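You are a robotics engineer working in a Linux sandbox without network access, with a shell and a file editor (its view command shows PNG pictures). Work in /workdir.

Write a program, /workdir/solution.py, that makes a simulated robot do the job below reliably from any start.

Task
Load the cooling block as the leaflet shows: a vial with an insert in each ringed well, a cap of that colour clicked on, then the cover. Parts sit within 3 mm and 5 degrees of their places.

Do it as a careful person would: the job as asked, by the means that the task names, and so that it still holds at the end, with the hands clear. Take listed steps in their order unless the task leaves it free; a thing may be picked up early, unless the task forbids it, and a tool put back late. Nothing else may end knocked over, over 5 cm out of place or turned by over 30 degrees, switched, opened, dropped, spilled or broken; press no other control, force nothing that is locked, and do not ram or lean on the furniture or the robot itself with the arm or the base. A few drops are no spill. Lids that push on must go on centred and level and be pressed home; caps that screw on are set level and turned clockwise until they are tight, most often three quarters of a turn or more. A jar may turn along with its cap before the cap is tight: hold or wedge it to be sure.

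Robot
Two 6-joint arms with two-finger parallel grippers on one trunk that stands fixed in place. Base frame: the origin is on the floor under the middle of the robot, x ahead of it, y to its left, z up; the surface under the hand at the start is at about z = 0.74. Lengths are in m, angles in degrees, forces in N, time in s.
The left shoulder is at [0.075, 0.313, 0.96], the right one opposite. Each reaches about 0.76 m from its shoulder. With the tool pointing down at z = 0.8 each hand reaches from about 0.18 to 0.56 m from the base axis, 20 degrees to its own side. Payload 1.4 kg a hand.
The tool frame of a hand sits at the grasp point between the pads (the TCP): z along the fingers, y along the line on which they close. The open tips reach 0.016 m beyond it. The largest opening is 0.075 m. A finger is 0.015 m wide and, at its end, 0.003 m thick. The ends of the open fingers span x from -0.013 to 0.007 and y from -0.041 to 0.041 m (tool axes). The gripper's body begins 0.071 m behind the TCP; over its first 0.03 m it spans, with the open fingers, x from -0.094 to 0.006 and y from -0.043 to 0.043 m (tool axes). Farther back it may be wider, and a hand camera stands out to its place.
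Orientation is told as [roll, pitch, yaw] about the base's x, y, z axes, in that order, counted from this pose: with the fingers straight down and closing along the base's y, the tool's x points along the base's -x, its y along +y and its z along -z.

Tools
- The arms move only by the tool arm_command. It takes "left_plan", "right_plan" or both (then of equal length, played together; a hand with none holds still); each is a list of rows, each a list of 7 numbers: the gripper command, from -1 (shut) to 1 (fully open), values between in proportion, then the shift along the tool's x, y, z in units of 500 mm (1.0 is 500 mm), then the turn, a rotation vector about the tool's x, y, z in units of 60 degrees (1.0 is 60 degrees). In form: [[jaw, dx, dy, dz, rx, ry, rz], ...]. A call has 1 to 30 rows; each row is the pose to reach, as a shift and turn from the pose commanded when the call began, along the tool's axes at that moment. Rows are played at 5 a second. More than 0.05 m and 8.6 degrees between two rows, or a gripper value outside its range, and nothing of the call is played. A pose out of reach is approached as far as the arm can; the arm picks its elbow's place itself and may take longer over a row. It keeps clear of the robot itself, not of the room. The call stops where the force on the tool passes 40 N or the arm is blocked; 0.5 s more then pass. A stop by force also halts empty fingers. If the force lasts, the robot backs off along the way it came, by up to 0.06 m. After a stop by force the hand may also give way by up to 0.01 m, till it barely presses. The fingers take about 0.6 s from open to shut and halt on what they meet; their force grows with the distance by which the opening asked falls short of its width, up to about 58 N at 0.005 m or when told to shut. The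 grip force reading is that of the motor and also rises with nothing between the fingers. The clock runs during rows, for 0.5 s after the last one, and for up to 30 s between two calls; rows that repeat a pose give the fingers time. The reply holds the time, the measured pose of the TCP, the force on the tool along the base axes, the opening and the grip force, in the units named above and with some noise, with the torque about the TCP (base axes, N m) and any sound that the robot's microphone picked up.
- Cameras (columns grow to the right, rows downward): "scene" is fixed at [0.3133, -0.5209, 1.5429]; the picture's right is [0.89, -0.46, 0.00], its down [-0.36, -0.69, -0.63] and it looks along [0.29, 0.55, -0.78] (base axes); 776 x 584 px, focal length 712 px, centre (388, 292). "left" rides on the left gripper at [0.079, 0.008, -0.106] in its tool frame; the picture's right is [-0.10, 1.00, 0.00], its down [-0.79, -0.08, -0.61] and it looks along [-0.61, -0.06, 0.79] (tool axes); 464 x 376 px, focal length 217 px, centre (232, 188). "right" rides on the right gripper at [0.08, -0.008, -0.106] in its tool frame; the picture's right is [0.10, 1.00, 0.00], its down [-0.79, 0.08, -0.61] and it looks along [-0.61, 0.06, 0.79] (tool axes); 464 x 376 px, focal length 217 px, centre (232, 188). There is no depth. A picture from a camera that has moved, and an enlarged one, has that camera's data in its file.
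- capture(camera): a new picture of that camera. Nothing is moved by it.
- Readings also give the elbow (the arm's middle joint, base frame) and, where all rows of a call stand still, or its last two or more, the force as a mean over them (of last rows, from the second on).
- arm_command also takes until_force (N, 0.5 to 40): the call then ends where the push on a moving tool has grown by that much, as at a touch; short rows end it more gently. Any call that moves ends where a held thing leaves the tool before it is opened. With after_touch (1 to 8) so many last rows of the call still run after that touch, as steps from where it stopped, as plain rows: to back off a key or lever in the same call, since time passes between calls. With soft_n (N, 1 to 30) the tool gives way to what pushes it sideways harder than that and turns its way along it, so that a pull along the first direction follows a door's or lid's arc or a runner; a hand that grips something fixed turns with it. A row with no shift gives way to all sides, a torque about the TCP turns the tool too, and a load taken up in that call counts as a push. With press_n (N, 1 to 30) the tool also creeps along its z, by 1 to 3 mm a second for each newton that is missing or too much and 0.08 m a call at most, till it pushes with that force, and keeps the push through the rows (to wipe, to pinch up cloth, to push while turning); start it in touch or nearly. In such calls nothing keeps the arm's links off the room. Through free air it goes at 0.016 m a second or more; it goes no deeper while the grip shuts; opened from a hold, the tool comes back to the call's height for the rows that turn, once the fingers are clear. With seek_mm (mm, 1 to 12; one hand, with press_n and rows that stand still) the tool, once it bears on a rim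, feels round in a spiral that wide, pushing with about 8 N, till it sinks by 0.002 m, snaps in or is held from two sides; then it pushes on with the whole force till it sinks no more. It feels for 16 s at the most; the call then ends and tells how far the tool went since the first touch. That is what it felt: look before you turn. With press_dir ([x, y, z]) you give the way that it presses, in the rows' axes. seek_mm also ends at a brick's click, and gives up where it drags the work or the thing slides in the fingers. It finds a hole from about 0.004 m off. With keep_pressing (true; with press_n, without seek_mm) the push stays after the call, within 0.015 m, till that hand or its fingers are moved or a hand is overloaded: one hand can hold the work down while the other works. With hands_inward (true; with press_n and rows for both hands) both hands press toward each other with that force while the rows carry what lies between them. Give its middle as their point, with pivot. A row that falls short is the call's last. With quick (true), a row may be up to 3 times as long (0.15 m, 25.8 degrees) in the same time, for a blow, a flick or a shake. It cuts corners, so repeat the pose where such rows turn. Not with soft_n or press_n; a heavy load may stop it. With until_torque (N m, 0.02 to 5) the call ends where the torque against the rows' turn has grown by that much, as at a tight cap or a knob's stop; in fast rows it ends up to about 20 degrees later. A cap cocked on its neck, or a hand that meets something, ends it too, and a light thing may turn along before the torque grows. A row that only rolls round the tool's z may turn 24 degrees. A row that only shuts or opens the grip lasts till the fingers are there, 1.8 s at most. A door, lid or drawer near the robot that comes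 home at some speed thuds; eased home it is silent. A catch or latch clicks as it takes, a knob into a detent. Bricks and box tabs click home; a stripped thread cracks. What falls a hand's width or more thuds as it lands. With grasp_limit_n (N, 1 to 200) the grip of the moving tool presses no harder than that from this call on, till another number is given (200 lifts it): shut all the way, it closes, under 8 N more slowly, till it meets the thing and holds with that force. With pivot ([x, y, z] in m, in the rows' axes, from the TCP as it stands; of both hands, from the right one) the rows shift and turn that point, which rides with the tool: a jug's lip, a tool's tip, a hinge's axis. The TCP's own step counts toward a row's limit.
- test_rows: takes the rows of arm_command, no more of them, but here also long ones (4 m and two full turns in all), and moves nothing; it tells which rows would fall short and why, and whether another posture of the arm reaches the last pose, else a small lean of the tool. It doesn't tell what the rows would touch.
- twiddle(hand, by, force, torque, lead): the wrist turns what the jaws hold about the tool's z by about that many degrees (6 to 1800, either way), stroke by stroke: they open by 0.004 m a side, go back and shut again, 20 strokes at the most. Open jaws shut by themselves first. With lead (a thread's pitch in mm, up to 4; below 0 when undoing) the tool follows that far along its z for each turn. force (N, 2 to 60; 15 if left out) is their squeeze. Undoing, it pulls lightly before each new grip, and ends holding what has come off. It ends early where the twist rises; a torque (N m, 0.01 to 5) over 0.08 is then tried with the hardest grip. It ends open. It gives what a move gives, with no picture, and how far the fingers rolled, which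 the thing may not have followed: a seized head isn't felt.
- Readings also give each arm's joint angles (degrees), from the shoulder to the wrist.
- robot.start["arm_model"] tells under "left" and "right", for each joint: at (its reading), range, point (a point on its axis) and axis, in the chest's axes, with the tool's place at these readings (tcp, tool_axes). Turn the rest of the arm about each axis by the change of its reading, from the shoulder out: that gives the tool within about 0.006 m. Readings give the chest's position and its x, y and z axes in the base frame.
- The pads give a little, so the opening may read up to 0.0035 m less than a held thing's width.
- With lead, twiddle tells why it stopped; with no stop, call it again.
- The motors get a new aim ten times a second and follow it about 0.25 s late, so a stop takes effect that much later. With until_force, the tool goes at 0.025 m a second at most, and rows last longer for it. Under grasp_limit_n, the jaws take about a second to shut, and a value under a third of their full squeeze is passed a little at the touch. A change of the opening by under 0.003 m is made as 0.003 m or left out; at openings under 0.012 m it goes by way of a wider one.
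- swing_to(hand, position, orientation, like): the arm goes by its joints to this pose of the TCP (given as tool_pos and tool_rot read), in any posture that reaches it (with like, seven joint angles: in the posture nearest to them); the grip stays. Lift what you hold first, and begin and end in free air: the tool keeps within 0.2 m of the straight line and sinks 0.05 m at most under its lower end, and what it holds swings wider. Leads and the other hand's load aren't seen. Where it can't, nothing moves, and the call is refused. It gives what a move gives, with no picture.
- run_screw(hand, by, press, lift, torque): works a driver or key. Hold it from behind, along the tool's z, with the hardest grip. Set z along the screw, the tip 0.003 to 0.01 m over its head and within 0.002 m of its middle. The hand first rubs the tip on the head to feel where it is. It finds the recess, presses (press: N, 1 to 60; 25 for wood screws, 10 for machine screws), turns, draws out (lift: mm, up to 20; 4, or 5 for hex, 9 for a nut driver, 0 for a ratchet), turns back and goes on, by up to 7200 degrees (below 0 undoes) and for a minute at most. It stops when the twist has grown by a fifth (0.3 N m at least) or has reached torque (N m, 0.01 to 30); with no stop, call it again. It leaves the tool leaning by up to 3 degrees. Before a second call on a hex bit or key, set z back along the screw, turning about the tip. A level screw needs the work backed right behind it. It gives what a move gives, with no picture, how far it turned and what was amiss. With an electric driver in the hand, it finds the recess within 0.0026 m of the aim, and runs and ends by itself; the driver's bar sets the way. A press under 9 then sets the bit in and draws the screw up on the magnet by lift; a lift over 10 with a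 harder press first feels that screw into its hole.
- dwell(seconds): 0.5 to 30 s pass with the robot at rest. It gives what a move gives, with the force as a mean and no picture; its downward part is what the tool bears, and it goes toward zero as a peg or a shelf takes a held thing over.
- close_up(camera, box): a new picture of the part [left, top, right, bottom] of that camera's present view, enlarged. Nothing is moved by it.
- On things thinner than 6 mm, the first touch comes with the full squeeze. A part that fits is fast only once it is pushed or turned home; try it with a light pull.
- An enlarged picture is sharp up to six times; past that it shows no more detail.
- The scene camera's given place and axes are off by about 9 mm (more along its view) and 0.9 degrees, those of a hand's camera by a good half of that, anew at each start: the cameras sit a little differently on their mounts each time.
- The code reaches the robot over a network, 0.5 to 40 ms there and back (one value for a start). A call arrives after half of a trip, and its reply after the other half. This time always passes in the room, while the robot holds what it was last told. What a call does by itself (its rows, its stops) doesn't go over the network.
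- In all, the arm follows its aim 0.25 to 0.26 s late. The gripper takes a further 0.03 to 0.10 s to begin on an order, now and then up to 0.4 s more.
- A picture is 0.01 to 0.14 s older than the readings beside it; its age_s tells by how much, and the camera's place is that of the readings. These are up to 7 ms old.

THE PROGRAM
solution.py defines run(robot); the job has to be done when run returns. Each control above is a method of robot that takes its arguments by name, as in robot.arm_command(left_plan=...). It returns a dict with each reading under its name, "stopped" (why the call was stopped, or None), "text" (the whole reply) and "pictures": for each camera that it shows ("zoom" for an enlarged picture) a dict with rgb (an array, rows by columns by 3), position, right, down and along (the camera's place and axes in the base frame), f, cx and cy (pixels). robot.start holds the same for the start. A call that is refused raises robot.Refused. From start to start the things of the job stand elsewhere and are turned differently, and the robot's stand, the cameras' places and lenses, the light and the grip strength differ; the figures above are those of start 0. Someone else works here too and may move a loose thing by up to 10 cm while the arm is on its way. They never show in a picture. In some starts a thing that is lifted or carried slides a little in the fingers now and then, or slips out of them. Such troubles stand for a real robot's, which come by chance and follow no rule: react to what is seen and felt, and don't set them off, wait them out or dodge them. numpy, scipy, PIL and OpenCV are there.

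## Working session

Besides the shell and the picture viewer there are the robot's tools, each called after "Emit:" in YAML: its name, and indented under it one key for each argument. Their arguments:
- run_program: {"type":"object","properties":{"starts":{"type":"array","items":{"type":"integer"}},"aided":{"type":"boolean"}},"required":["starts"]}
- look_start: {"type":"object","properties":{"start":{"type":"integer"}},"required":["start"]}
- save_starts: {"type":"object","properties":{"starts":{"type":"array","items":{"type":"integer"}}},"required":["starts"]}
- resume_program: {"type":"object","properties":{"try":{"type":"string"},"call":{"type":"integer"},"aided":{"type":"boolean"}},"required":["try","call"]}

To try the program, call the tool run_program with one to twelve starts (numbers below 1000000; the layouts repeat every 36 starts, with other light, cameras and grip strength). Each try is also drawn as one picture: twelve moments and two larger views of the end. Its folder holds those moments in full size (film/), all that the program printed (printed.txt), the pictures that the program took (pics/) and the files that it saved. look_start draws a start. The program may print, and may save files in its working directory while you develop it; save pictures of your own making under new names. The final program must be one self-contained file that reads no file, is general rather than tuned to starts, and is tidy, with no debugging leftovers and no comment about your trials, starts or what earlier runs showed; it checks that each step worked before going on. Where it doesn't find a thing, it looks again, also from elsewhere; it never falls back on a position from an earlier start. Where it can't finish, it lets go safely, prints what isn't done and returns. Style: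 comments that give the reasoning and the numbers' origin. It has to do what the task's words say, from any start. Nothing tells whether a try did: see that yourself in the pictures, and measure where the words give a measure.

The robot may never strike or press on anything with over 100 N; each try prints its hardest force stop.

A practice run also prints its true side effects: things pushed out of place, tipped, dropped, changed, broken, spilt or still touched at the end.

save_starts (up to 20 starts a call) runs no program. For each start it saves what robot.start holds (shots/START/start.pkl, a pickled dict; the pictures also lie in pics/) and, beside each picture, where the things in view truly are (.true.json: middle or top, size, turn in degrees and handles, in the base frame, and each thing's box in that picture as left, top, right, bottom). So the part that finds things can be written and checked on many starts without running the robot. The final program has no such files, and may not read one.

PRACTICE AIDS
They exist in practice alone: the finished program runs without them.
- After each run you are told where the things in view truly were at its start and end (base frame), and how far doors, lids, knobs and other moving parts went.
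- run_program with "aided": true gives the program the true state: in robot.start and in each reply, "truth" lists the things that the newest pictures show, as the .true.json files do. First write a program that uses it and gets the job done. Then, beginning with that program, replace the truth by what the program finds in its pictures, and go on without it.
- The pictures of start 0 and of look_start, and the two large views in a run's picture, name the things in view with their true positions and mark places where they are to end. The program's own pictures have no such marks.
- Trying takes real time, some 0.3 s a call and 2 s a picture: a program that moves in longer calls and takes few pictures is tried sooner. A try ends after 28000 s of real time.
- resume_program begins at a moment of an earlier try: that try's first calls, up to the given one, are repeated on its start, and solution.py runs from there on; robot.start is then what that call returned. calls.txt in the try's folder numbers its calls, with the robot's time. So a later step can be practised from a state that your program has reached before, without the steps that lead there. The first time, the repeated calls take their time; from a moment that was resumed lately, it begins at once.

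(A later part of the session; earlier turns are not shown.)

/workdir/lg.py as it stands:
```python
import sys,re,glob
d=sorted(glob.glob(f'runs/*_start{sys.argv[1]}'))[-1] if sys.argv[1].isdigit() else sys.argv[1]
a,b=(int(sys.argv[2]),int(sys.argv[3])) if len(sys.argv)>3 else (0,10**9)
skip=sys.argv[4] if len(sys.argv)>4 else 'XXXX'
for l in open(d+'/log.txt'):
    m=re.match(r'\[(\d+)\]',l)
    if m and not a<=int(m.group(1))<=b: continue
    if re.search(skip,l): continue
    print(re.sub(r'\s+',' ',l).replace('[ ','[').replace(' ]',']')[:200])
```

```bash
cd /workdir && grep -n "left the tool" -B6 -A3 runs/024_start173/log.txt | cut -c1-170 | sed 's/  */ /g' | head -24; grep -l "left the\|has left" runs/0*/log.txt; echo; python lg.py 196 380 460 'board|reversed' | head -14; python lg.py 200 380 640 'board|reversed|placed|at grasp' | grep -A14 "step 5" | cut -c1-250
```

```text
530-[1231] == pick cover az 45.1 lean 28.0 0.0276 [ 1. 0. 13.] gap 138.9 cost 4.0
531-[1233] look cover False 0.854 [541] [-0.52 1.01 0.31 4.2 16.77 -5.47]
532-[1235] look cover False 0.79 [558] [-0.5 1.09 -0.03 -0.1 0.99 1.81]
533-[1238] at grasp [ 0.66 -0.09 0.75 1.22 0.83 -0.34]
534-[1239] grip 17.3
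535-[1240] set down [326.2 -34.04 814.09] az 45.4 lean 27.8 [-0. -0. 1.]
536:[1243] TROUBLE the cover the right arm was stopped: stopped in row 10 (right hand): the held thing left the tool; the commanded pose is now the measured one
537-[1250] placed [0.01 0.04] [106 106] [ 1.43 -1.63 0.38 0.79 0.41 0. ]
538-[1259] cover [ 0.33 -0.03 0.74] (array([341.06, -43.47, 736.96]), 92.1754226814485, 7.62)
539-[1259] == pick cover az 32.4 lean 40.0 0.0276 [ 1. 0. 13.] gap 158.0 cost 1.2
runs/024_start173/log.txt
runs/026_start209/log.txt
runs/029_start194/log.txt
runs/029_start195/log.txt
runs/029_start197/log.txt
runs/029_start198/log.txt
runs/029_start200/log.txt

[381] at grasp [0.44 -0.15 0.12 -0.54 1.23 -2.09] 
[382] grip 14.5 
[384] way in: az -29.6 lean 28.4 
[388] held [0.79 0.84] [66 31] [0.64 0.13 -1.84 2.72 8.02 -1.48] 
[388] vial [0.84 0.84] [96 114] [0.22 -0.09 0. 0.15 -3.85 -0.] 
[388] error [-0.07 -0.83 41.74] turn [0.1 0.51 -0.] [-2.1 1.2 0.2] 
[391] held [0.88 0.65] [67 31] [-0.01 -0.07 0.17 10.61 4.12 -5.87] 
[391] vial [0.69 0.65] [83 111] [-0.07 -0.12 0. -5.58 1.37 -0.] 
[391] error [-0.74 -0.21 1.44] turn [-0.61 0.55 -0.] [-0.3 0.9 1.6] 
[394] held [0.91 0.66] [66 29] [-0.04 -0.05 -0.01 1.33 -7.99 -0.77] 
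[394] error [-0.17 -0. -5.48] turn [-0.66 -0.21 -0.] [0.2 0.1 0.2] 
[394] in after 2 
[395] push 6 False [-2.8 3.2 6.] 
[396] push 12 False [3.4 -2.5 11.3] 
[548] #### step 5 the insert in the red well 481 
[548] == pick insert az -117.5 lean 28.0 0.0179 [1. 0. 13.] gap 91.1 cost 0.833 
[550] TROUBLE the insert in the red well the left arm was stopped: row 16 (row 16: the arm would meet the robot's body; short by 0.015 m and 4.0 degrees) 
[558] insert shows 47.5 
[558] == pick insert az -137.5 lean 28.0 0.0179 [1. 0. 13.] gap 91.2 cost 1.2 
[559] TROUBLE the insert in the red well the left arm was stopped: row 24 (row 24: the arm would meet the robot's body; short by 0.02 m and 6.0 degrees) 
[567] insert shows 43.5 
[567] == pick insert az -97.5 lean 36.0 0.0179 [1. 0. 13.] gap 90.2 cost 1.2 
[568] TROUBLE the insert in the red well the left arm was stopped: row 16 (row 16: the arm would meet the robot's body; short by 0.017 m and 3.0 degrees) 
[576] insert shows 47.5 
[576] == pick insert az -157.5 lean 28.0 0.0179 [1. 0. 13.] gap 91.3 cost 1.5 
[579] TROUBLE the insert in the red well the left arm was stopped: row 28 (row 28: the arm would meet the robot's body; short by 0.017 m and 6.0 degrees) 
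[591] insert shows 51.0 
[591] == pick insert az -127.5 lean 40.0 0.0179 [1. 0. 13.] gap 89.8 cost 2.0 
[592] TROUBLE the insert in the red well the left arm was stopped: row 20 (row 20: the arm would meet the robot's body; short by 0.018 m and 5.0 degrees) 
```

```bash
cd /workdir && ls && wc -l src/*.py && cat build.sh && cat solution.py
```

```text
__pycache__
an1.py
an10.py
an2.py
an3.py
an4.py
an5.py
an6.py
an7.py
an8.py
an9.py
build.sh
core.py
dev.py
e1.py
e2.py
e3.py
e4.py
e5.py
e6.py
e7.py
e8.py
ed.py
exp1.py
exp2.py
exp3.py
exp4.py
exp5.py
exp6.py
fingers.pkl
harness.py
kin.py
lg.py
listing.py
load2.py
load6.py
mkset.py
mont.py
pics
pnp8.pkl
rp.py
runs
sf.py
shots
solution.py
solution_dev.py
src
src_proto
start0
t1.py
t10.py
t11.py
t12.py
t13.py
t14.py
t15.py
t16.py
t17.py
t18.py
t19.py
t2.py
t20.py
t21.py
t22.py
t23.py
t24.py
t25.py
t26.py
t27.py
t28.py
t29.py
t3.py
t30.py
t31.py
t32.py
t33.py
t34.py
t35.py
t36.py
t37.py
t38.py
t4.py
t5.py
t6.py
t7.py
t8.py
t9.py
v
viz.py
   126 src/a_geometry.py
   127 src/b_view.py
   137 src/c_block.py
    97 src/d_outline.py
    61 src/e_hand.py
   314 src/f_arm.py
   187 src/g_parts.py
   223 src/h_bench.py
    91 src/h_cover.py
   156 src/i_grasps.py
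   287 src/j_lookout.py
   378 src/k_job.py
  2184 total
#!/bin/bash
cd /workdir; cat src/*.py > core.py
import sys; sys.path.insert(0,'/workdir')
import dev
PLANS=[{1:('board',.05,-.08,10),7:('block',.03,.06,8),9:('part',-.05,-.07,20)},
{0:('drop',.5),6:('drop',.5),9:('drop',.5)},
{3:('drop',.5),7:('drop',.0),9:('block',-.02,.02,0)},
{1:('drop',.0),4:('drop',.9),8:('drop',.95)},
{2:('drop',.95),3:('drop',.0),6:('board',-.07,.07,-15),9:('drop',.0)},
{0:('block',.04,-.08,-10),4:('board',.008,.012,3),7:('part',.012,-.006,0),9:('drop',.97)}]
def run(robot): dev.fake_run(robot,PLANS)
```

```bash
cd /workdir && cat src/a_geometry.py src/b_view.py src/c_block.py
```

```text
import copy

import cv2
import numpy as np
from scipy import ndimage
from scipy.spatial.transform import Rotation

MM = 0.001
DEG = np.pi / 180
UP = np.array([0.0, 0.0, 1.0])


class Trouble(Exception):
    """A step did not work; the text says which."""


# ---------------------------------------------------------------- geometry

def unit(v):
    return v / np.linalg.norm(v, axis=-1, keepdims=True)


def norm(v):
    return float(np.linalg.norm(v))


def turn(rotvec):
    return cv2.Rodrigues(np.asarray(rotvec, float))[0]


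def rotvec(R):
    return Rotation.from_matrix(R).as_rotvec()


def pose(R, p):
    T = np.eye(4)
    T[:3, :3], T[:3, 3] = R, p
    return T


def inverse(T):
    return pose(T[:3, :3].T, -T[:3, :3].T @ T[:3, 3])


def apply(T, points):
    return points @ T[:3, :3].T + T[:3, 3]


def shifted(T, shift):
    return pose(T[:3, :3], T[:3, 3] + shift)


def nudged(T, x, about=None):
    """T shifted by x[:3] and turned by x[3:6] about a point, all in base axes."""
    about = T[:3, 3] if about is None else about
    R = turn(x[3:6])
    return pose(R @ T[:3, :3], about + R @ (T[:3, 3] - about) + x[:3])


def difference(A, B):
    """The shift and turn that take pose B to pose A."""
    return np.r_[A[:3, 3] - B[:3, 3], rotvec(A[:3, :3] @ B[:3, :3].T)]


def between(A, B, step, angle=7 * DEG):
    """Poses on the straight way from A to B, at most this step and angle apart."""
    change = difference(B, A)
    count = max(1, int(np.ceil(max(norm(change[:3]) / step, norm(change[3:]) / angle))))
    return [nudged(A, change * k / count) for k in range(1, count + 1)]


def turn_between(a, b):
    """The shortest turn that takes the direction a to b, as a rotation vector."""
    axis = np.cross(a, b)
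    return axis / max(norm(axis), 1e-12) * np.arctan2(norm(axis), a @ b)


def heading(angle):
    return np.array([np.cos(angle), np.sin(angle), 0.0])


def bearing(v):
    return float(np.arctan2(v[1], v[0]))


def wrap(angle, period=2 * np.pi):
    return (angle + period / 2) % period - period / 2


def flat(v):
    return v * np.array([1.0, 1.0, 0.0])


def nearest_rotation(M):
    u, _, v = np.linalg.svd(M)
    return u @ v


FINGERS_DOWN = np.diag([-1.0, 1.0, -1.0])


def leaning(azimuth, lean):
    """Tool axes with the jaws closing level and the fingers leaning out towards azimuth."""
    return turn(UP * azimuth) @ turn([0.0, -lean, 0.0]) @ FINGERS_DOWN


def basis(axis, side):
    """Axes with z along axis and y as near to side as can be."""
    side = unit(side - (side @ axis) * axis)
    return np.c_[np.cross(side, axis), side, axis]


def robust_fit(residuals, x, sigma, scale, centre=0.0, rounds=5):
    """Gauss-Newton with a Cauchy loss, and a prior of width sigma round centre."""
    x, sigma = np.array(x, float), np.asarray(sigma, float)
    for _ in range(rounds):
        r = residuals(x)
        J = np.stack([(residuals(x + 1e-4 * s * e) - r) / 1e-4
                      for s, e in zip(sigma, np.eye(len(x)))], axis=1)
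        w = 1 / (scale ** 2 + r ** 2)
        step = np.linalg.solve((J.T * w) @ J + np.eye(len(x)), -(J.T * w) @ r - (x - centre) / sigma)
        x += step * sigma
        if np.abs(J @ step).max(initial=0) < 0.02 * np.min(scale):
            break
    return x


# ---------------------------------------------------------------- pictures

# Lens blur mixes light, not display values: edges lie true only after the gamma is undone.
LINEAR = ((np.arange(256) / 255) ** 2.2).astype(np.float32)


def display(light):
    return 255 * np.maximum(light, 0) ** (1 / 2.2)


def camera_pose(picture):
    axes = np.c_[picture["right"], picture["down"], picture["along"]]
    return pose(nearest_rotation(axes), picture["position"])


def sample(image, uv):
    """The image at these pixel places (any shape); zero outside it."""
    at = uv.reshape(len(uv), -1, 2).astype(np.float32)
    values = cv2.remap(image, at, None, cv2.INTER_LINEAR)
    return values.reshape(uv.shape[:-1] + image.shape[2:])


class View:
    """A picture, freed of its colour cast, with the best known pose of its camera."""

    def __init__(self, picture, camera, cast=1.0):
        self.rgb = np.ascontiguousarray(np.clip(np.round(picture["rgb"] / cast), 0, 255), dtype=np.uint8)
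        self.light = cv2.GaussianBlur(LINEAR[self.rgb], (0, 0), 0.7)
        self.f = picture["f"]
        self.centre = np.array([picture["cx"], picture["cy"]]) - 0.5
        self.size = np.array(self.rgb.shape[1::-1])
        self.camera = camera
        self.hidden = np.zeros(self.rgb.shape[:2], np.uint8)

    @property
    def eye(self):
        return self.camera[:3, 3]

    def project(self, points, camera=None):
        camera = self.camera if camera is None else camera
        p = (points - camera[:3, 3]) @ camera[:3, :3]
        return p[..., :2] / np.maximum(p[..., 2:], 1e-3) * self.f + self.centre

    def rays(self, uv):
        xy = (uv - self.centre) / self.f
        return unit(np.concatenate([xy, np.ones(xy.shape[:-1] + (1,))], -1)) @ self.camera[:3, :3].T

    def at_height(self, uv, z):
        rays = self.rays(uv)
        return self.eye + rays * (z - self.eye[2]) / np.minimum(rays[..., 2:], -1e-3)

    def pixels_per_metre(self, point):
        return self.f / max((point - self.eye) @ self.camera[:3, 2], 0.02)

    def shows(self, uv, margin=1):
        inside = ((uv > margin) & (uv < self.size - 1 - margin)).all(-1)
        at = np.clip(np.round(uv), 0, self.size - 1).astype(int)
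        return inside & (self.hidden[at[..., 1], at[..., 0]] == 0)

    def shadow(self, points, margin=0.0):
        """The mask of what a convex body, given by its corners, covers in this picture."""
        mask = np.zeros_like(self.hidden)
        ahead = points[(points - self.eye) @ self.camera[:3, 2] > 0.01]
        if len(ahead) > 2:
            hull = cv2.convexHull(np.clip(self.project(ahead), -5000, 5000).astype(np.int32))
            cv2.fillConvexPoly(mask, hull, 1)
            width = round(2 * margin * self.pixels_per_metre(ahead.mean(0)))
            cv2.polylines(mask, [hull], True, 1, max(width, 1))
        return mask

    def hide(self, points, margin=0.0):
        self.hidden = self.hidden | self.shadow(points, margin)

    def from_above(self, middle, half, step):
        """The picture redrawn on the level plane through middle, and each new pixel's place."""
        g = np.arange(-half, half, step)
        places = middle + np.stack(np.meshgrid(g, g, [0.0]), -1)[:, :, 0]
        return sample(self.rgb, self.project(places)), places

    def normals(self, points, tangents, outward):
        """Pixel places of points on an outline, and the outline's outward normals there."""
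        uv = self.project(points)
        along = unit(self.project(points + 1e-4 * tangents) - uv + 1e-12)
        normals = along[:, ::-1] * [1, -1]
        side = ((self.project(points + 1e-4 * outward) - uv) * normals).sum(1, keepdims=True)
        return uv, np.where(side < 0, -normals, normals)

    def slopes(self, uv, normals, reach, sigma=1.0):
        """Colour, and its change per pixel, along each normal in half-pixel steps."""
        steps = np.arange(-np.ceil(reach) - 3, np.ceil(reach) + 3.1, 0.5)
        lines = uv[:, None] + steps[:, None] * normals[:, None]
        beside = (normals[:, ::-1] * [1.2, -1.2])[:, None]
        colour = sum(sample(self.light, lines + k * beside) for k in (-1, 0, 1)) / 3
        slope = 2 * ndimage.gaussian_filter1d(colour, 2 * sigma, axis=1, order=1)
        seen = ndimage.minimum_filter1d(self.shows(lines), 9, axis=1)
        return steps, colour, slope * seen[..., None]


def best_peak(steps, strength, weight):
    """Place, index and height of the best local peak in each row of strength."""
    left, middle, right = strength[:, :-2], strength[:, 1:-1], strength[:, 2:]
    peaks = (middle >= left) & (middle > right) & (left != 0) & (right != 0)
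    score = np.where(peaks, middle, 0) * weight[..., 1:-1]
    rows, k = np.arange(len(strength)), score.argmax(1)
    a, b, c = left[rows, k], middle[rows, k], right[rows, k]
    fine = 0.25 * (a - c) / np.minimum(a - 2 * b + c, -1e-9)
    return steps[k + 1] + np.clip(fine, -0.5, 0.5), k + 1, score[rows, k]


# Hue ranges in degrees, wide enough for a colour cast; the table's green is paler than a cap's.
HUES = {"red": (338, 372), "amber": (6, 36), "rose": (315, 366), "yellow": (38, 68),
        "green": (105, 170), "blue": (196, 232)}
CAP_COLOURS = ("red", "yellow", "green")


def coloured(rgb, name, saturation=0.4):
    hsv = cv2.cvtColor(rgb.reshape(1, -1, 3).astype(np.float32), cv2.COLOR_RGB2HSV)[0]
    low, high = HUES[name]
    hit = ((hsv[:, 0] - low) % 360 <= high - low) & (hsv[:, 1] > saturation) & (hsv[:, 2] > 22)
    return hit.reshape(rgb.shape[:-1])


def circle(count):
    a = np.arange(count) * 2 * np.pi / count
    return np.c_[np.cos(a), np.sin(a), np.zeros(count)]


# ---------------------------------------------------------------- the cooling block

# Sizes as measured on the parts. The block's frame has its origin in the middle of the
# top face and x along the rows of six wells.
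TABLE_Z = 0.740
BLOCK_TOP_Z = TABLE_Z + 26 * MM
WELL_PITCH, WELL_RADIUS, RING_RADIUS = 20 * MM, 7.7 * MM, 9.3 * MM
WELLS = np.array([[i - 2.5, j - 1.5, 0.0] for j in range(4) for i in range(6)]) * WELL_PITCH


def well_spots(view, middle, half):
    """Places on the block's top plane of round dark spots as large as a well."""
    step = 0.7 * MM
    image, places = view.from_above(middle, half, step)
    grey = cv2.GaussianBlur(image.max(2), (0, 0), 1)
    around = cv2.morphologyEx(grey, cv2.MORPH_CLOSE, np.ones((29, 29), np.uint8))
    dark = ((grey < 0.75 * around) & (around > 70)).astype(np.uint8)
    spots = []
    for contour in cv2.findContours(dark, cv2.RETR_LIST, cv2.CHAIN_APPROX_NONE)[0]:
        area = cv2.contourArea(contour)
        if 0.45 < area * step ** 2 / (np.pi * WELL_RADIUS ** 2) < 1.6:
            (u, v), (a, b), _ = cv2.fitEllipse(contour)
            if abs(area / (np.pi * a * b / 4) - 1) < 0.05 and min(a, b) > 0.6 * max(a, b):
                spots.append(places[0, 0] + np.array([u, v, 0]) * step)
    return np.array(spots).reshape(-1, 3)


def lattice(spots):
    """The largest set of spots that lies on a square grid, and their whole-number places."""
    best = np.zeros((0, 3)), np.zeros((0, 2))
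    for seed in spots if len(spots) > 3 else []:
        offsets = (spots - seed)[:, :2]
        near = offsets[np.abs(np.linalg.norm(offsets, axis=1) / WELL_PITCH - 1) < 0.25]
        pairs = [(a, b) for a in near for b in near if a[0] * b[1] - a[1] * b[0] > 0.9 * norm(a) * norm(b)]
        if not pairs:
            continue
        rows = np.c_[offsets, np.ones(len(spots))]
        grid = offsets @ np.linalg.inv(np.array(pairs[0]))
        for span in (1.5, 2.5, 5.5, 5.5):
            cells = np.round(grid)
            good = (np.abs(grid - cells).max(1) < 0.22) & (np.abs(cells).max(1) < span)
            grid = rows @ np.linalg.lstsq(rows[good], cells[good], rcond=None)[0]
        if good.sum() > len(best[0]):
            best = spots[good], cells[good]
    return best


def camera_from_spots(view, spots, wells, block):
    """The camera's pose that puts these wells where the spots are seen."""
    uv, points = view.project(spots), apply(block, wells)
    x = robust_fit(lambda x: (view.project(points, nudged(view.camera, x, block[:3, 3])) - uv).ravel(),
                   np.zeros(6), [0.2, 0.2, 0.03, 0.1, 0.1, 0.5], 1.0, rounds=20)
    return nudged(view.camera, x, block[:3, 3])


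def find_block(view, middle, half):
    """A first guess at the block's pose from a view that shows nearly all its wells."""
    spots, cells = lattice(well_spots(view, middle, half))
    if len(spots) < 14 or sorted(np.ptp(cells, axis=0)) != [3, 5]:
        return None
    if np.ptp(cells[:, 0]) == 3:
        cells = cells[:, ::-1] * [1, -1]
    cells = cells - (cells.max(0) + cells.min(0)) / 2
    fit = np.linalg.lstsq(np.c_[cells, np.ones(len(cells))], spots, rcond=None)[0]
    return pose(turn(UP * bearing(fit[0])), fit[2]), spots, np.c_[cells * WELL_PITCH, np.zeros(len(cells))]


def colour_cast(view, block):
    """How far each colour channel is from neutral on the bare grey between the wells."""
    uv = view.project(apply(block, WELLS.reshape(4, 6, 3)[1:, 1:].reshape(-1, 3) - [WELL_PITCH / 2, WELL_PITCH / 2, 0]))
    rgb = sample(view.rgb, uv)[view.shows(uv)].astype(float)
    rgb = rgb[(rgb.max(1) < 250) & (rgb.min(1) > 60)]
    return np.median(rgb / rgb.mean(1, keepdims=True), axis=0) if len(rgb) > 4 else np.ones(3)


def ring_colours(view, block):
    """For each colour, the well that it rings."""
    rings = apply(block, WELLS[:, None] + RING_RADIUS * circle(24))
    rgb = sample(view.rgb, view.project(rings))
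    shares = {name: coloured(rgb, name, 0.22).mean(1) for name in CAP_COLOURS}
    return {name: int(share.argmax()) for name, share in shares.items() if share.max() > 0.45}


def rings_agree(view, block, rings):
    """Whether the rings show where they should, if any is in sight: the rims alone would fit as well one well off."""
    in_sight = 0
    for colour, well in rings.items():
        uv = view.project(apply(block, WELLS[well] + RING_RADIUS * circle(36)))
        if coloured(sample(view.rgb, uv), colour, 0.2).sum() > 6:  # a neighbour's ring would give three points
            return True
        in_sight += view.shows(uv).sum()
    return in_sight < 18


def rim_edges(view, centres, reach):
    """Points round wells at these centres; for each, its normal and the nearest edge in the picture, and whether that is a rim."""
    outward = np.tile(circle(24), (len(centres), 1))
    points = np.repeat(centres, 24, axis=0) + WELL_RADIUS * outward
    uv, normals = view.normals(points, np.cross(UP, outward), outward)
    steps, colour, slope = view.slopes(uv, normals, reach)
    offset, k, height = best_peak(steps, slope.mean(2), np.exp(-0.5 * (steps / reach) ** 2))
    outside, inside = (colour.mean(2)[np.arange(len(k)), np.clip(k + d, 0, len(steps) - 1)] for d in (5, -5))
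    return points, normals, uv + offset[:, None] * normals, (height > 0.008) & (outside > 1.5 * inside)


def fits_better_a_well_off(view, block, skip):
    """The rims repeat, so a fit can lock on the wrong ones; then wells show beyond one edge of the block."""
    grid = np.array([[i - 3.5, j - 2.5, 0.0] for j in range(6) for i in range(8)]) * WELL_PITCH
    points, _, edges, rim = rim_edges(view, apply(block, grid), 2)
    uv = view.project(points)
    evidence = (2 * (rim & (np.linalg.norm(edges - uv, axis=1) < 1)) - view.shows(uv, 4)).reshape(6, 8, -1).sum(2)
    for well in skip:
        evidence[1 + well // 6, 1 + well % 6] = 0
    totals = np.array([[evidence[j:j + 4, i:i + 6].sum() for i in range(3)] for j in range(3)])
    return totals.max() > totals[1, 1] + 24


def register(view, block, skip=(), slack=4 * MM):
    """The camera's true pose, fitted to the rims of the plain wells; None if they aren't there."""
    view, first, about = copy.copy(view), view.camera, block[:3, 3]
    centres = apply(block, np.delete(WELLS, list(skip), axis=0))
    x = np.zeros(7)
    for reach in (max(slack * view.pixels_per_metre(about), 3), 5, 2.5, 2):
        points, normals, edges, rim = rim_edges(view, centres, reach)
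        if rim.sum() < 60:
            return None

        def residuals(x):  # the last unknown is the glare that seems to narrow all wells alike
            return ((view.project(points[rim], nudged(first, x, about)) - edges[rim]) * normals[rim]).sum(1) - x[6]

        x = robust_fit(residuals, x, [0.005] * 3 + [0.01] * 3 + [0.2], max(reach / 6, 0.35), rounds=8)
        view.camera = nudged(first, x, about)
    agree = (np.abs(residuals(x)) < 0.7).sum()
    if agree < max(70, 0.5 * view.shows(view.project(points), 4).sum()) or fits_better_a_well_off(view, block, skip):
        return None
    return view.camera
```

```bash
cd /workdir && cat src/d_outline.py src/e_hand.py src/f_arm.py
```

```text
# ---------------------------------------------------------------- fitting outlines

def motions(axes, shifts, turns):
    """Columns of likely motions: shifts along and turns about the given axes; zero means none."""
    M = np.zeros((6, 6))
    M[:3, :3], M[3:, 3:] = axes * shifts, axes * turns
    return M[:, np.abs(M).sum(0) > 0]


class Fit:
    """A fitted pose, with the number of outline points in each view that lie on an edge, and that could."""

    def __init__(self, T, agree, visible):
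        self.T, self.agree, self.visible = T, np.array(agree), np.array(visible)
        self.shares = self.agree / np.maximum(self.visible, 12)
        self.share = self.agree.sum() / max(self.visible.sum(), 12)
        self.evidence = (2 * self.agree - self.visible).sum()


def trace(shape, T, view, slack):
    """How strongly an edge of this shape's look shows at each distance across its outline."""
    points, tangents, outward = shape.outline(T, view)
    keep = view.shows(view.project(points), 3)
    if keep.sum() < 3:
        return None
    points = points[keep]
    uv, normals = view.normals(points, tangents[keep], outward[keep])
    reach = max(slack * view.pixels_per_metre(points.mean(0)), 2.0)
    steps, colour, slope = view.slopes(uv, normals, reach)
    level = ndimage.uniform_filter1d(ndimage.maximum_filter1d(colour.mean(2), 17, axis=1), 13, axis=1)
    if shape.looks is None:  # a clear thing has no colour, and its faint edges show only over some length
        contrast = np.linalg.norm(ndimage.uniform_filter1d(slope, 3, axis=0), axis=2)
        merit = contrast / (contrast + 0.02 * level + 0.001)
        merit = np.maximum(merit - 0.7 * ndimage.uniform_filter1d(merit, 25, axis=1), 0)
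    else:
        contrast, like = np.linalg.norm(slope, axis=2), shape.looks(colour)
        inside, outside = np.maximum(np.roll(like, 5, axis=1), np.roll(like, 9, axis=1)), np.roll(like, -5, axis=1)
        merit = inside * (1 - 0.6 * outside) * contrast / (contrast + 0.06 * level + 0.002)
    return dict(view=view, points=points, uv=uv, normals=normals, steps=steps, reach=reach,
                contrast=contrast, merit=merit)


def fit_outline(shape, T, views, freedom, about, slack):
    """Moves a shape from T, within its freedom, till its outline lies on edges in all views.

    A trial of many poses finds the right edges among others; least squares then refine it.
    Gives the Fit.
    """
    def placed(z):
        return nudged(T, freedom @ z, about)

    def shift_per_unit(t, z):
        own = apply(inverse(placed(z)), t["points"])
        moved = [t["view"].project(apply(placed(z + 1e-3 * e), own)) for e in np.eye(len(z))]
        return ((np.array(moved) - t["uv"]) * t["normals"]).sum(2).T / 1e-3

    z = np.zeros(freedom.shape[1])
    random = np.random.default_rng(0)
    for spread in (1.3, 0.35):
        trials = np.r_[[0 * z], spread * random.normal(size=(2500, len(z)))]
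        score = -0.5 * ((z + trials) ** 2).sum(1)
        for t in filter(None, (trace(shape, placed(z), view, slack * spread) for view in views)):
            merit = ndimage.gaussian_filter1d(t["merit"], max(t["reach"] / 10, 1), axis=1, mode="constant")
            merit[:, [0, -1]] = 0
            k = np.clip(np.round(2 * (shift_per_unit(t, z) @ trials.T - t["steps"][0])), 0, len(t["steps"]) - 1)
            score += np.take_along_axis(merit, k.astype(int), 1).sum(0)
        z = z + trials[score.argmax()]
    for narrow in (max(slack / 6, 0.7 * MM), 0.5 * MM, 0.35 * MM):
        rows, offsets, groups = [np.zeros((0, len(z)))], [np.zeros(0)], []
        for view in views:
            t = trace(shape, placed(z), view, narrow)
            good = np.zeros(0, bool)
            if t:
                near = np.exp(-0.5 * (t["steps"] / t["reach"]) ** 2)
                offset, k, _ = best_peak(t["steps"], t["contrast"], near * t["merit"] / (t["contrast"] + 1e-9))
                good = t["merit"][np.arange(len(k)), k] > 0.15
                rows.append(shift_per_unit(t, z)[good])
                offsets.append(offset[good])
            groups.append(good)
        J, r, last = np.concatenate(rows), np.concatenate(offsets), z
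        z = robust_fit(lambda z: J @ (z - last) - r, z, np.ones(len(z)), 0.8, rounds=8)
    agree = np.split(np.abs(J @ (z - last) - r) < 1.3, np.cumsum([g.sum() for g in groups])[:-1])
    return Fit(placed(z), [a.sum() for a in agree], [len(g) for g in groups])


def along_line(a, b, spacing):
    count = max(int(norm(b - a) / spacing), 1)
    return a + (np.arange(count)[:, None] + 0.5) / count * (b - a)


def straight_edges(T, edges, spacing):
    """Points, tangents and outward directions of edges given as (from, to, outward)."""
    lines = [along_line(a, b, spacing) for a, b, _ in edges]
    tangents = np.concatenate([np.tile(unit(b - a), (len(p), 1)) for (a, b, _), p in zip(edges, lines)])
    outward = np.concatenate([np.tile(unit(out), (len(p), 1)) for (_, _, out), p in zip(edges, lines)])
    return apply(T, np.concatenate(lines)), tangents @ T[:3, :3].T, outward @ T[:3, :3].T

# ---------------------------------------------------------------- the hand's shape

# A finger in the tool's axes, measured from the side, in mm: at each z its front and back
# edge, and its thickness at the front and at the back.
FINGER = np.array([[16, 5.5, -6.5, 3.1, 3.1], [14.5, 5.8, -8.5, 3.2, 3.2], [-14, 7.5, -35, 7, 5],
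                   [-30, 8.5, -62, 13, 8], [-49, 9.2, -94, 25, 14], [-71, 10, -94, 38, 30]]) * MM


def finger_section(row, width, side):
    z, front, back, thick_front, thick_back = row
    y = width / 2
    return np.array([[front, y, z], [back, y, z], [back, y + thick_back, z], [front, y + thick_front, z]]) * [1, side, 1]


def box_corners(low, high):
    return np.array([[x, y, z] for x in (low[0], high[0]) for y in (low[1], high[1]) for z in (low[2], high[2])])


def hand_bodies(width):
    """Convex pieces that make up the hand at this opening."""
    pieces = [np.r_[finger_section(a, width, side), finger_section(b, width, side)]
              for side in (-1, 1) for a, b in zip(FINGER, FINGER[1:])]
    return pieces + [box_corners([-0.094, -0.055, -0.101], [0.01, 0.055, -0.069])]


def hand_points(width):
    """Points on the hand's lower edges: what would touch first from above."""
    points = []
    for side in (-1, 1):
        sections = [finger_section(row, width, side) for row in FINGER]
        points += [along_line(sections[0][a], sections[0][b], 3 * MM) for a, b in ((0, 1), (3, 2))]
        for low, high in zip(sections, sections[1:]):
            spacing = 4 * MM if high[0, 2] > -0.04 else 8 * MM
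            points += [low] + [along_line(a, b, spacing) for a, b in zip(low, high)]
            points.append(along_line((low[0] + low[3]) / 2, (high[0] + high[3]) / 2, spacing))
    for x, z in ((-0.094, -0.071), (-0.094, -0.101), (0.01, -0.071)):
        points.append(along_line(np.array([x, -0.055, z]), np.array([x, 0.055, z]), 9 * MM))
    g = np.linspace(-17, 17, 4) * MM  # the camera's housing, on its stalk
    points.append(np.array([0.084, 0, -0.112]) + np.stack(np.meshgrid(g, 1.4 * g, g[[0, -1]]), -1).reshape(-1, 3))
    return np.concatenate(points)


class Fingers:
    """The outline of the fingers' ends, as their own camera sees it."""

    # From and to (mm; y counts from the pad's face) and the outward side: the tip, the pad's
    # end, the pad's back edge, and the outer front edge.
    EDGES = np.array([[[5.5, 0.1, 16], [5.5, 3.1, 16], [1, 0, 1]], [[5.5, 0.1, 16], [-6.5, 0.1, 14.9], [0, -1, 0]],
                      [[-8.5, 0.1, 12.9], [-27.7, 0.1, -14], [0, -1, 0]], [[5.8, 3.1, 15], [7, 5.8, -4], [0, 1, 0]]]) * MM

    def __init__(self, width):
        gap = np.array([[0, width / 2, 0], [0, width / 2, 0], [0, 0, 0]])
        self.edges = [(edge + gap) * [1, side, 1] for side in (-1, 1) for edge in self.EDGES]

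    def outline(self, T, view):
        return straight_edges(T, self.edges, 0.6 * MM)

    @staticmethod
    def looks(colour):
        return np.clip((0.2 - colour.max(-1)) / 0.08, 0, 1)

# ---------------------------------------------------------------- an arm and its camera

JOINTS = [0, 1, 3, 4, 5, 6]  # the third of the seven readings belongs to no joint
ELBOW, STRAIGHT = 2, 14 * DEG  # its place among the joints, and its reading with the arm stretched
JOINT_LAG = np.array([0.2, 0.4, 0.27, 0.2, 0.27, 0.2]) * DEG  # by which friction stops each short of its aim
JOINT_STIFFNESS = np.array([80, 80, 80, 10, 10, 10])  # N m per radian, from the torque read while pressing
FULL_OPENING = 75 * MM
CLEAR_Z = TABLE_Z + 72 * MM  # loads cross the bench this high: 15 mm over a capped vial
KNOB_CLEAR_Z = TABLE_Z + 92 * MM  # and the hands this high, 10 mm over the cover's knob
PICTURE_SIZE = np.array([464, 376])


def wrist_of(tool):
    return apply(tool, np.array([-0.044, 0.0, -0.24]))


class Chain:
    """The arm's nominal kinematics, from the model that the robot gives."""

    def __init__(self, model, chest):
        self.home = np.radians(model["at"])[JOINTS]
        self.limits = np.radians(model["range"])[JOINTS]
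        self.points = np.array(model["point"])[JOINTS] + chest
        self.axes = unit(np.array(model["axis"])[JOINTS])
        self.home_pose = pose(nearest_rotation(np.array(model["tool_axes"]).T), model["tcp"] + chest)

    def forward(self, q):
        """The tool's pose, and its Jacobian, at these joint angles."""
        R, p = np.eye(3), np.zeros(3)
        axes, points = np.zeros((6, 3)), np.zeros((6, 3))
        for i in range(6):
            axes[i], points[i] = R @ self.axes[i], R @ self.points[i] + p
            R = R @ turn(self.axes[i] * (q[i] - self.home[i]))
            p = points[i] - R @ self.points[i]
        T = pose(R, p) @ self.home_pose
        return T, np.r_[np.cross(axes, T[:3, 3] - points).T, axes.T]

    def solve(self, T, q, forward=None):
        """Joint angles near q that give the pose T, or None."""
        q = np.array(q, float)
        for _ in range(25):
            at, J = (forward or self.forward)(q)
            error = difference(T, at)
            if np.abs(error).max() < 1e-5:
                return q
            step = np.linalg.solve(J.T @ J + 1e-6 * np.eye(6), J.T @ error)
            q += step * min(1.0, 0.4 / np.abs(step).max())
            q[ELBOW] = max(q[ELBOW], STRAIGHT + 2 * DEG)  # keeps the elbow up
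        return None


class Arm:
    """One arm, moved in true coordinates.

    The readings miss the truth by up to 2 cm and several degrees, but smoothly. Every picture
    of the block or the board tells where the camera truly was; joint offsets and gains, and
    the camera's seat, are fitted to these sightings.
    """

    # Spread of: joint offsets, joint gains, the camera's seat (shift, turn), and the shift
    # and yaw of the frame that the block's pose is given in.
    ERROR_SPREAD = np.r_[[0.035] * 6, [0.012] * 6, [0.005] * 3, [0.008] * 3, 0.025, 0.025, 0.002, 0.1]

    def __init__(self, robot, side):
        self.robot, self.side = robot, side
        start = robot.start
        self.chain = Chain(start["arm_model"][side], np.array(start["chest position"]))
        self.shoulder = self.chain.points[0]
        picture = start["pictures"][side]
        self.f, self.cast = picture["f"], np.ones(3)
        self.mount = inverse(self.chain.home_pose) @ camera_pose(picture)  # camera on the tool, as read
        self.seat = self.mount.copy()  # the same, as the fingers show it
        self.errors = np.zeros(len(self.ERROR_SPREAD))
        self.bias = np.eye(4)  # what the last picture showed beyond the model, such as the joints' play
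        self.sightings = []
        self.aim = self.chain.home_pose  # the pose last commanded, in the readings' terms
        self.aim_known = False
        self.opening = FULL_OPENING  # as last asked for
        self.held = self.grip = None  # the thing in the hand, and its pose in the tool's axes
        self.snapped = False  # whether what it last took has snapped on
        self.q = self.chain.home
        self.note(start)

    def note(self, reply):
        """Takes in the readings of a reply; the pose refines the joints' tenths of a degree."""
        R = Rotation.from_euler("xyz", reply[self.side + "_tool_rot"], degrees=True).as_matrix()
        self.read = pose(R @ FINGERS_DOWN, reply[self.side + "_tool_pos"])
        q = np.radians(reply[self.side + "_joint angles"])[JOINTS]
        T, J = self.chain.forward(q)
        weights = 0.04 * DEG / np.repeat([0.06 * MM, 0.04 * DEG], 3)
        J, missing = J * weights[:, None], difference(self.read, T) * weights
        self.q = q + np.linalg.solve(J.T @ J + np.eye(6), J.T @ missing)
        self.width = reply[self.side + "_width"]
        self.force = np.array(reply[self.side + "_contact_force"])
        self.snapped |= "snap" in str(reply.get("heard"))
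        hitch = reply.get("stopped") or next((reply[key] for key in reply if "out of reach" in key), None)
        if hitch:
            self.aim, self.aim_known = self.read, False
            raise Trouble(f"the {self.side} arm was stopped: {hitch}")

    # -- where things truly are

    def camera_at(self, q, errors=None):
        e = self.errors if errors is None else errors
        T, J = self.chain.forward(q + e[:6] + e[6:12] * (q - self.chain.home))
        return self.frame(e) @ T @ self.mount @ pose(turn(e[15:18]), e[12:15]), J

    @staticmethod
    def frame(errors):
        return nudged(np.eye(4), np.r_[errors[18:21], UP * errors[21]], np.array([0.5, 0, 0]))

    def tool_at(self, q):
        camera, J = self.camera_at(q)
        return self.bias @ camera @ inverse(self.seat), J

    @property
    def tool(self):
        return self.tool_at(self.q)[0]

    def learn(self, q, camera):
        """Refits the arm's errors with one more sighting."""
        weights = 1 / np.r_[1, 1, 0.5, 2, 2, 2] / MM  # the play of the first joint spares the height
        others = [s for s in self.sightings if np.abs(s[0] - q).max() > 3 * DEG]
        self.sightings = others[-19:] + [(q, camera)]
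        self.errors = robust_fit(
            lambda e: np.concatenate([difference(self.camera_at(q, e)[0], C) * weights for q, C in self.sightings]),
            self.errors, self.ERROR_SPREAD, 2.0 if len(self.sightings) > 3 else 5.0, rounds=6)
        self.bias = np.eye(4)

    def rebase(self):
        """Puts the sightings into the robot's own frame, as they now show it; gives that change."""
        change = inverse(self.frame(self.errors * (np.arange(22) != 20)))
        self.sightings = [(q, change @ camera) for q, camera in self.sightings]
        self.errors[[18, 19, 21]] = 0
        return change

    def trust(self, view, camera):
        """Takes this true pose of a view's camera as the arm's place until the next swing."""
        view.camera = camera
        self.bias = camera @ inverse(self.camera_at(view.q)[0])

    def joints_for(self, T, bend=25 * DEG):
        """Joint angles that truly put the tool at T, elbow up and clear of the limits; or None."""
        away = wrist_of(T) - self.shoulder
        if norm(away) > 0.56 or norm(flat(wrist_of(T))) < 0.22:  # too far for the arm, or too near the trunk
            return None
        swing = bearing(away) * self.chain.axes[0][2]
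        roll = wrap(bearing(T[:3, 1]) - np.pi / 2 - bearing(away)) * self.chain.axes[5][2] ** 2
        seed = np.array([swing, 0.7, 1.4, 0.7, np.pi / 2, roll * np.sign(self.chain.axes[5][2])])
        q = self.chain.solve(T, seed, self.tool_at)
        if q is None:
            return None
        low, high = self.chain.limits.T
        return q if (q > low + 4 * DEG).all() and (q < high - 4 * DEG).all() and q[ELBOW] > STRAIGHT + bend else None

    def reaches(self, T, bend=20 * DEG, lift=60 * MM):
        """Whether the tool can be at T, and can come down to it from this much higher."""
        return self.joints_for(T, bend) is not None and self.joints_for(shifted(T, lift * UP), bend / 2) is not None

    # -- looking

    def look(self, point, half):
        """A close-up that reaches half to either side of a point, with the camera's modelled pose."""
        p = apply(inverse(self.tool @ self.seat), point)
        middle = PICTURE_SIZE / 2 + self.f * p[:2] / max(p[2], 0.02)
        reach = PICTURE_SIZE / 2 * np.clip(self.f * half / max(p[2], 0.02) / 232, 1 / 6, 1)
        middle = np.clip(middle, reach, PICTURE_SIZE - reach)
        box = [int(round(v)) for v in (*(middle - reach), *(middle + reach))]
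        picture = self.robot.close_up(camera=self.side, box=box)["pictures"]["zoom"]
        q = self.chain.solve(camera_pose(picture) @ inverse(self.mount), self.q)
        self.q = self.q if q is None else q
        view = View(picture, self.tool @ self.seat, self.cast)
        view.q = self.q
        self.hide_hand(view, view.camera @ inverse(self.seat))
        return view

    def hide_hand(self, view, tool):
        for body in hand_bodies(self.width):
            view.hide(apply(tool, body), 0.5 * MM)

    # -- moving

    def play(self, poses, **options):
        """Sends poses, in the readings' terms, as rows."""
        jaw = float(np.clip(2 * self.opening / FULL_OPENING - 1, -1, 1))
        for first in range(0, len(poses), 30):
            steps = [inverse(self.aim) @ T for T in poses[first:first + 30]]
            rows = [[jaw, *(T[:3, 3] / 0.5).tolist(), *(rotvec(T[:3, :3]) / (60 * DEG)).tolist()] for T in steps]
            reply = self.robot.arm_command(**{self.side + "_plan": rows}, **options)
            self.aim = self.aim @ steps[-1]
            self.note(reply)

    def aims_along(self, path):
        """Rows that lead from the present aim through these joint angles, and rest at the last."""
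        poses = [self.aim]
        for q in path:
            poses += between(poses[-1], self.chain.forward(q)[0], 40 * MM)
        return poses[1:] + poses[-1:] * 2

    def nearest_joints(self, T, q):
        """Joint angles near q for T; where the arm is too short for it, for T drawn back towards the shoulder."""
        back = unit(flat(self.shoulder - wrist_of(T)))
        for distance in np.arange(0, 80, 2) * MM:
            found = self.chain.solve(shifted(T, distance * back), q, self.tool_at)
            if found is not None and found[ELBOW] > STRAIGHT + 10 * DEG:
                return found
        raise Trouble(f"the {self.side} arm can't reach {np.round(T[:3, 3], 3)}")

    def move(self, *goals, step=15 * MM, touching=False):
        """In straight lines through true poses, each joint aimed ahead by what friction holds it back."""
        first = q = self.q
        aims, start = [], self.tool
        for goal in goals:
            path = [q]
            for T in between(start, goal, step):
                path.append(self.nearest_joints(T, path[-1]))
            way = np.clip(np.gradient(path, axis=0) * len(path) / (0.4 * JOINT_LAG), -1, 1)
            aims += list(path + way * JOINT_LAG)
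            q, start = path[-1], goal
        self.play(self.aims_along(aims))
        if not touching:
            # Each call adds a little noise to the aim. A joint that has moved freely shows where its
            # aim truly lies, and the aim of one that has stuck can't be much farther off than its lag.
            moved = np.clip((self.q - first) / (0.15 * DEG), -1, 1) * way[-1]
            self.take_aim_as(aims[-1] + 0.5 * np.maximum(moved, 0) * (self.q + way[-1] * JOINT_LAG - aims[-1]))

    def take_aim_as(self, aim):
        """What lies between the joints and their aim beyond the lag, such as a load's sag, is thus kept in later moves."""
        self.aim = self.chain.forward(np.clip(aim, self.q - 1.3 * JOINT_LAG, self.q + 1.3 * JOINT_LAG))[0]

    def settle(self, T, across, height, tries=3):
        """Moves again till the tool is this near to T; tells whether it is."""
        for left in range(tries, -1, -1):
            error = difference(T, self.tool)
            if norm(error[:2]) < across and abs(error[2]) < height:
                return True
            if left:
                self.move(T, step=4 * MM)
        return False

    def swing(self, T):
        """To T by the robot's own path through free air; this also makes the aim known again."""
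        self.bias = np.eye(4)
        q = self.joints_for(T, bend=8 * DEG)
        if q is None:
            raise Trouble(f"the {self.side} arm can't reach {np.round(T[:3, 3], 3)}")
        aim = self.chain.forward(q)[0]
        angles = Rotation.from_matrix(aim[:3, :3] @ FINGERS_DOWN).as_euler("xyz", degrees=True)
        self.note(self.robot.swing_to(hand=self.side, position=aim[:3, 3].tolist(), orientation=angles.tolist(),
                                      like=np.degrees(np.insert(q, 2, 0.0)).tolist()))
        self.aim, self.aim_known = aim, True
        self.rest()
        self.take_aim_as(q)

    def rest(self):
        """After a long move the hand comes to rest later than its readings do."""
        self.note(self.robot.dwell(seconds=1.0))

    def hanging(self, T):
        """The heights of the lowest points of the hand, and of its load, with the tool at T."""
        load = apply(T @ self.grip, self.held.hull())[:, 2].min() if self.held else np.inf
        return np.array([apply(T, hand_points(self.opening))[:, 2].min(), load])

    def above(self, T, heights=(KNOB_CLEAR_Z, CLEAR_Z)):
        """T, raised till neither the hand nor its load hangs below these heights."""
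        return shifted(T, UP * max((heights - self.hanging(T)).max(), 0))

    def rise(self):
        """Straight up into free air."""
        T = self.above(self.tool)
        if T[2, 3] > self.tool[2, 3] + 4 * MM:
            self.move(T, step=8 * MM)

    def travel(self, T):
        """Up, and across to above T."""
        self.rise()
        if not self.aim_known:
            self.swing(self.tool)
        self.bias = np.eye(4)
        stops = [self.tool, T]
        if norm(difference(T, self.tool)[3:]) > 100 * DEG:  # the shorter turn may lead past the wrist's limit
            halfway = self.tool_at((self.q + self.joints_for(T, bend=0)) / 2)[0]
            stops.insert(1, pose(halfway[:3, :3], (T[:3, 3] + self.tool[:3, 3]) / 2))
        stops = [self.above(stop) for stop in stops]
        self.move(*[self.above(way) for a, b in zip(stops, stops[1:]) for way in between(a, b, 0.1, 21 * DEG)], step=35 * MM)
        self.rest()

    def set_jaws(self, opening, rows=3, **options):
        self.opening = opening
        self.play([self.aim] * rows, **options)

    @property
    def gripping(self):
        """Whether something keeps the jaws from closing as far as they were told."""
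        return self.width > self.opening + 0.8 * MM

    def push(self, q, point, forces):
        """Pushes straight down at a point with these forces in turn, while the joints stay at q.

        The joints are springs, the wrist's far softer than the shoulder's. An aim simply set
        lower would tip the hand and push sideways; so each joint is aimed by its own torque.
        """
        T, J = self.tool_at(q)
        torque = J.T @ np.r_[-UP, np.cross(point - T[:3, 3], -UP)]
        self.play(self.aims_along([q + force * torque / JOINT_STIFFNESS for force in forces]))

    def touch_down(self, T):
        """Lowers the hand to T and on till something holds it up; then takes the push off."""
        for beyond in (4 * MM, 8 * MM, 12 * MM):
            self.move(shifted(T, -beyond * UP), step=2.5 * MM, touching=True)
            if self.tool[2, 3] > T[2, 3] - beyond + 2.5 * MM:
                break
        self.push(self.q, T[:3, 3], [1])
```

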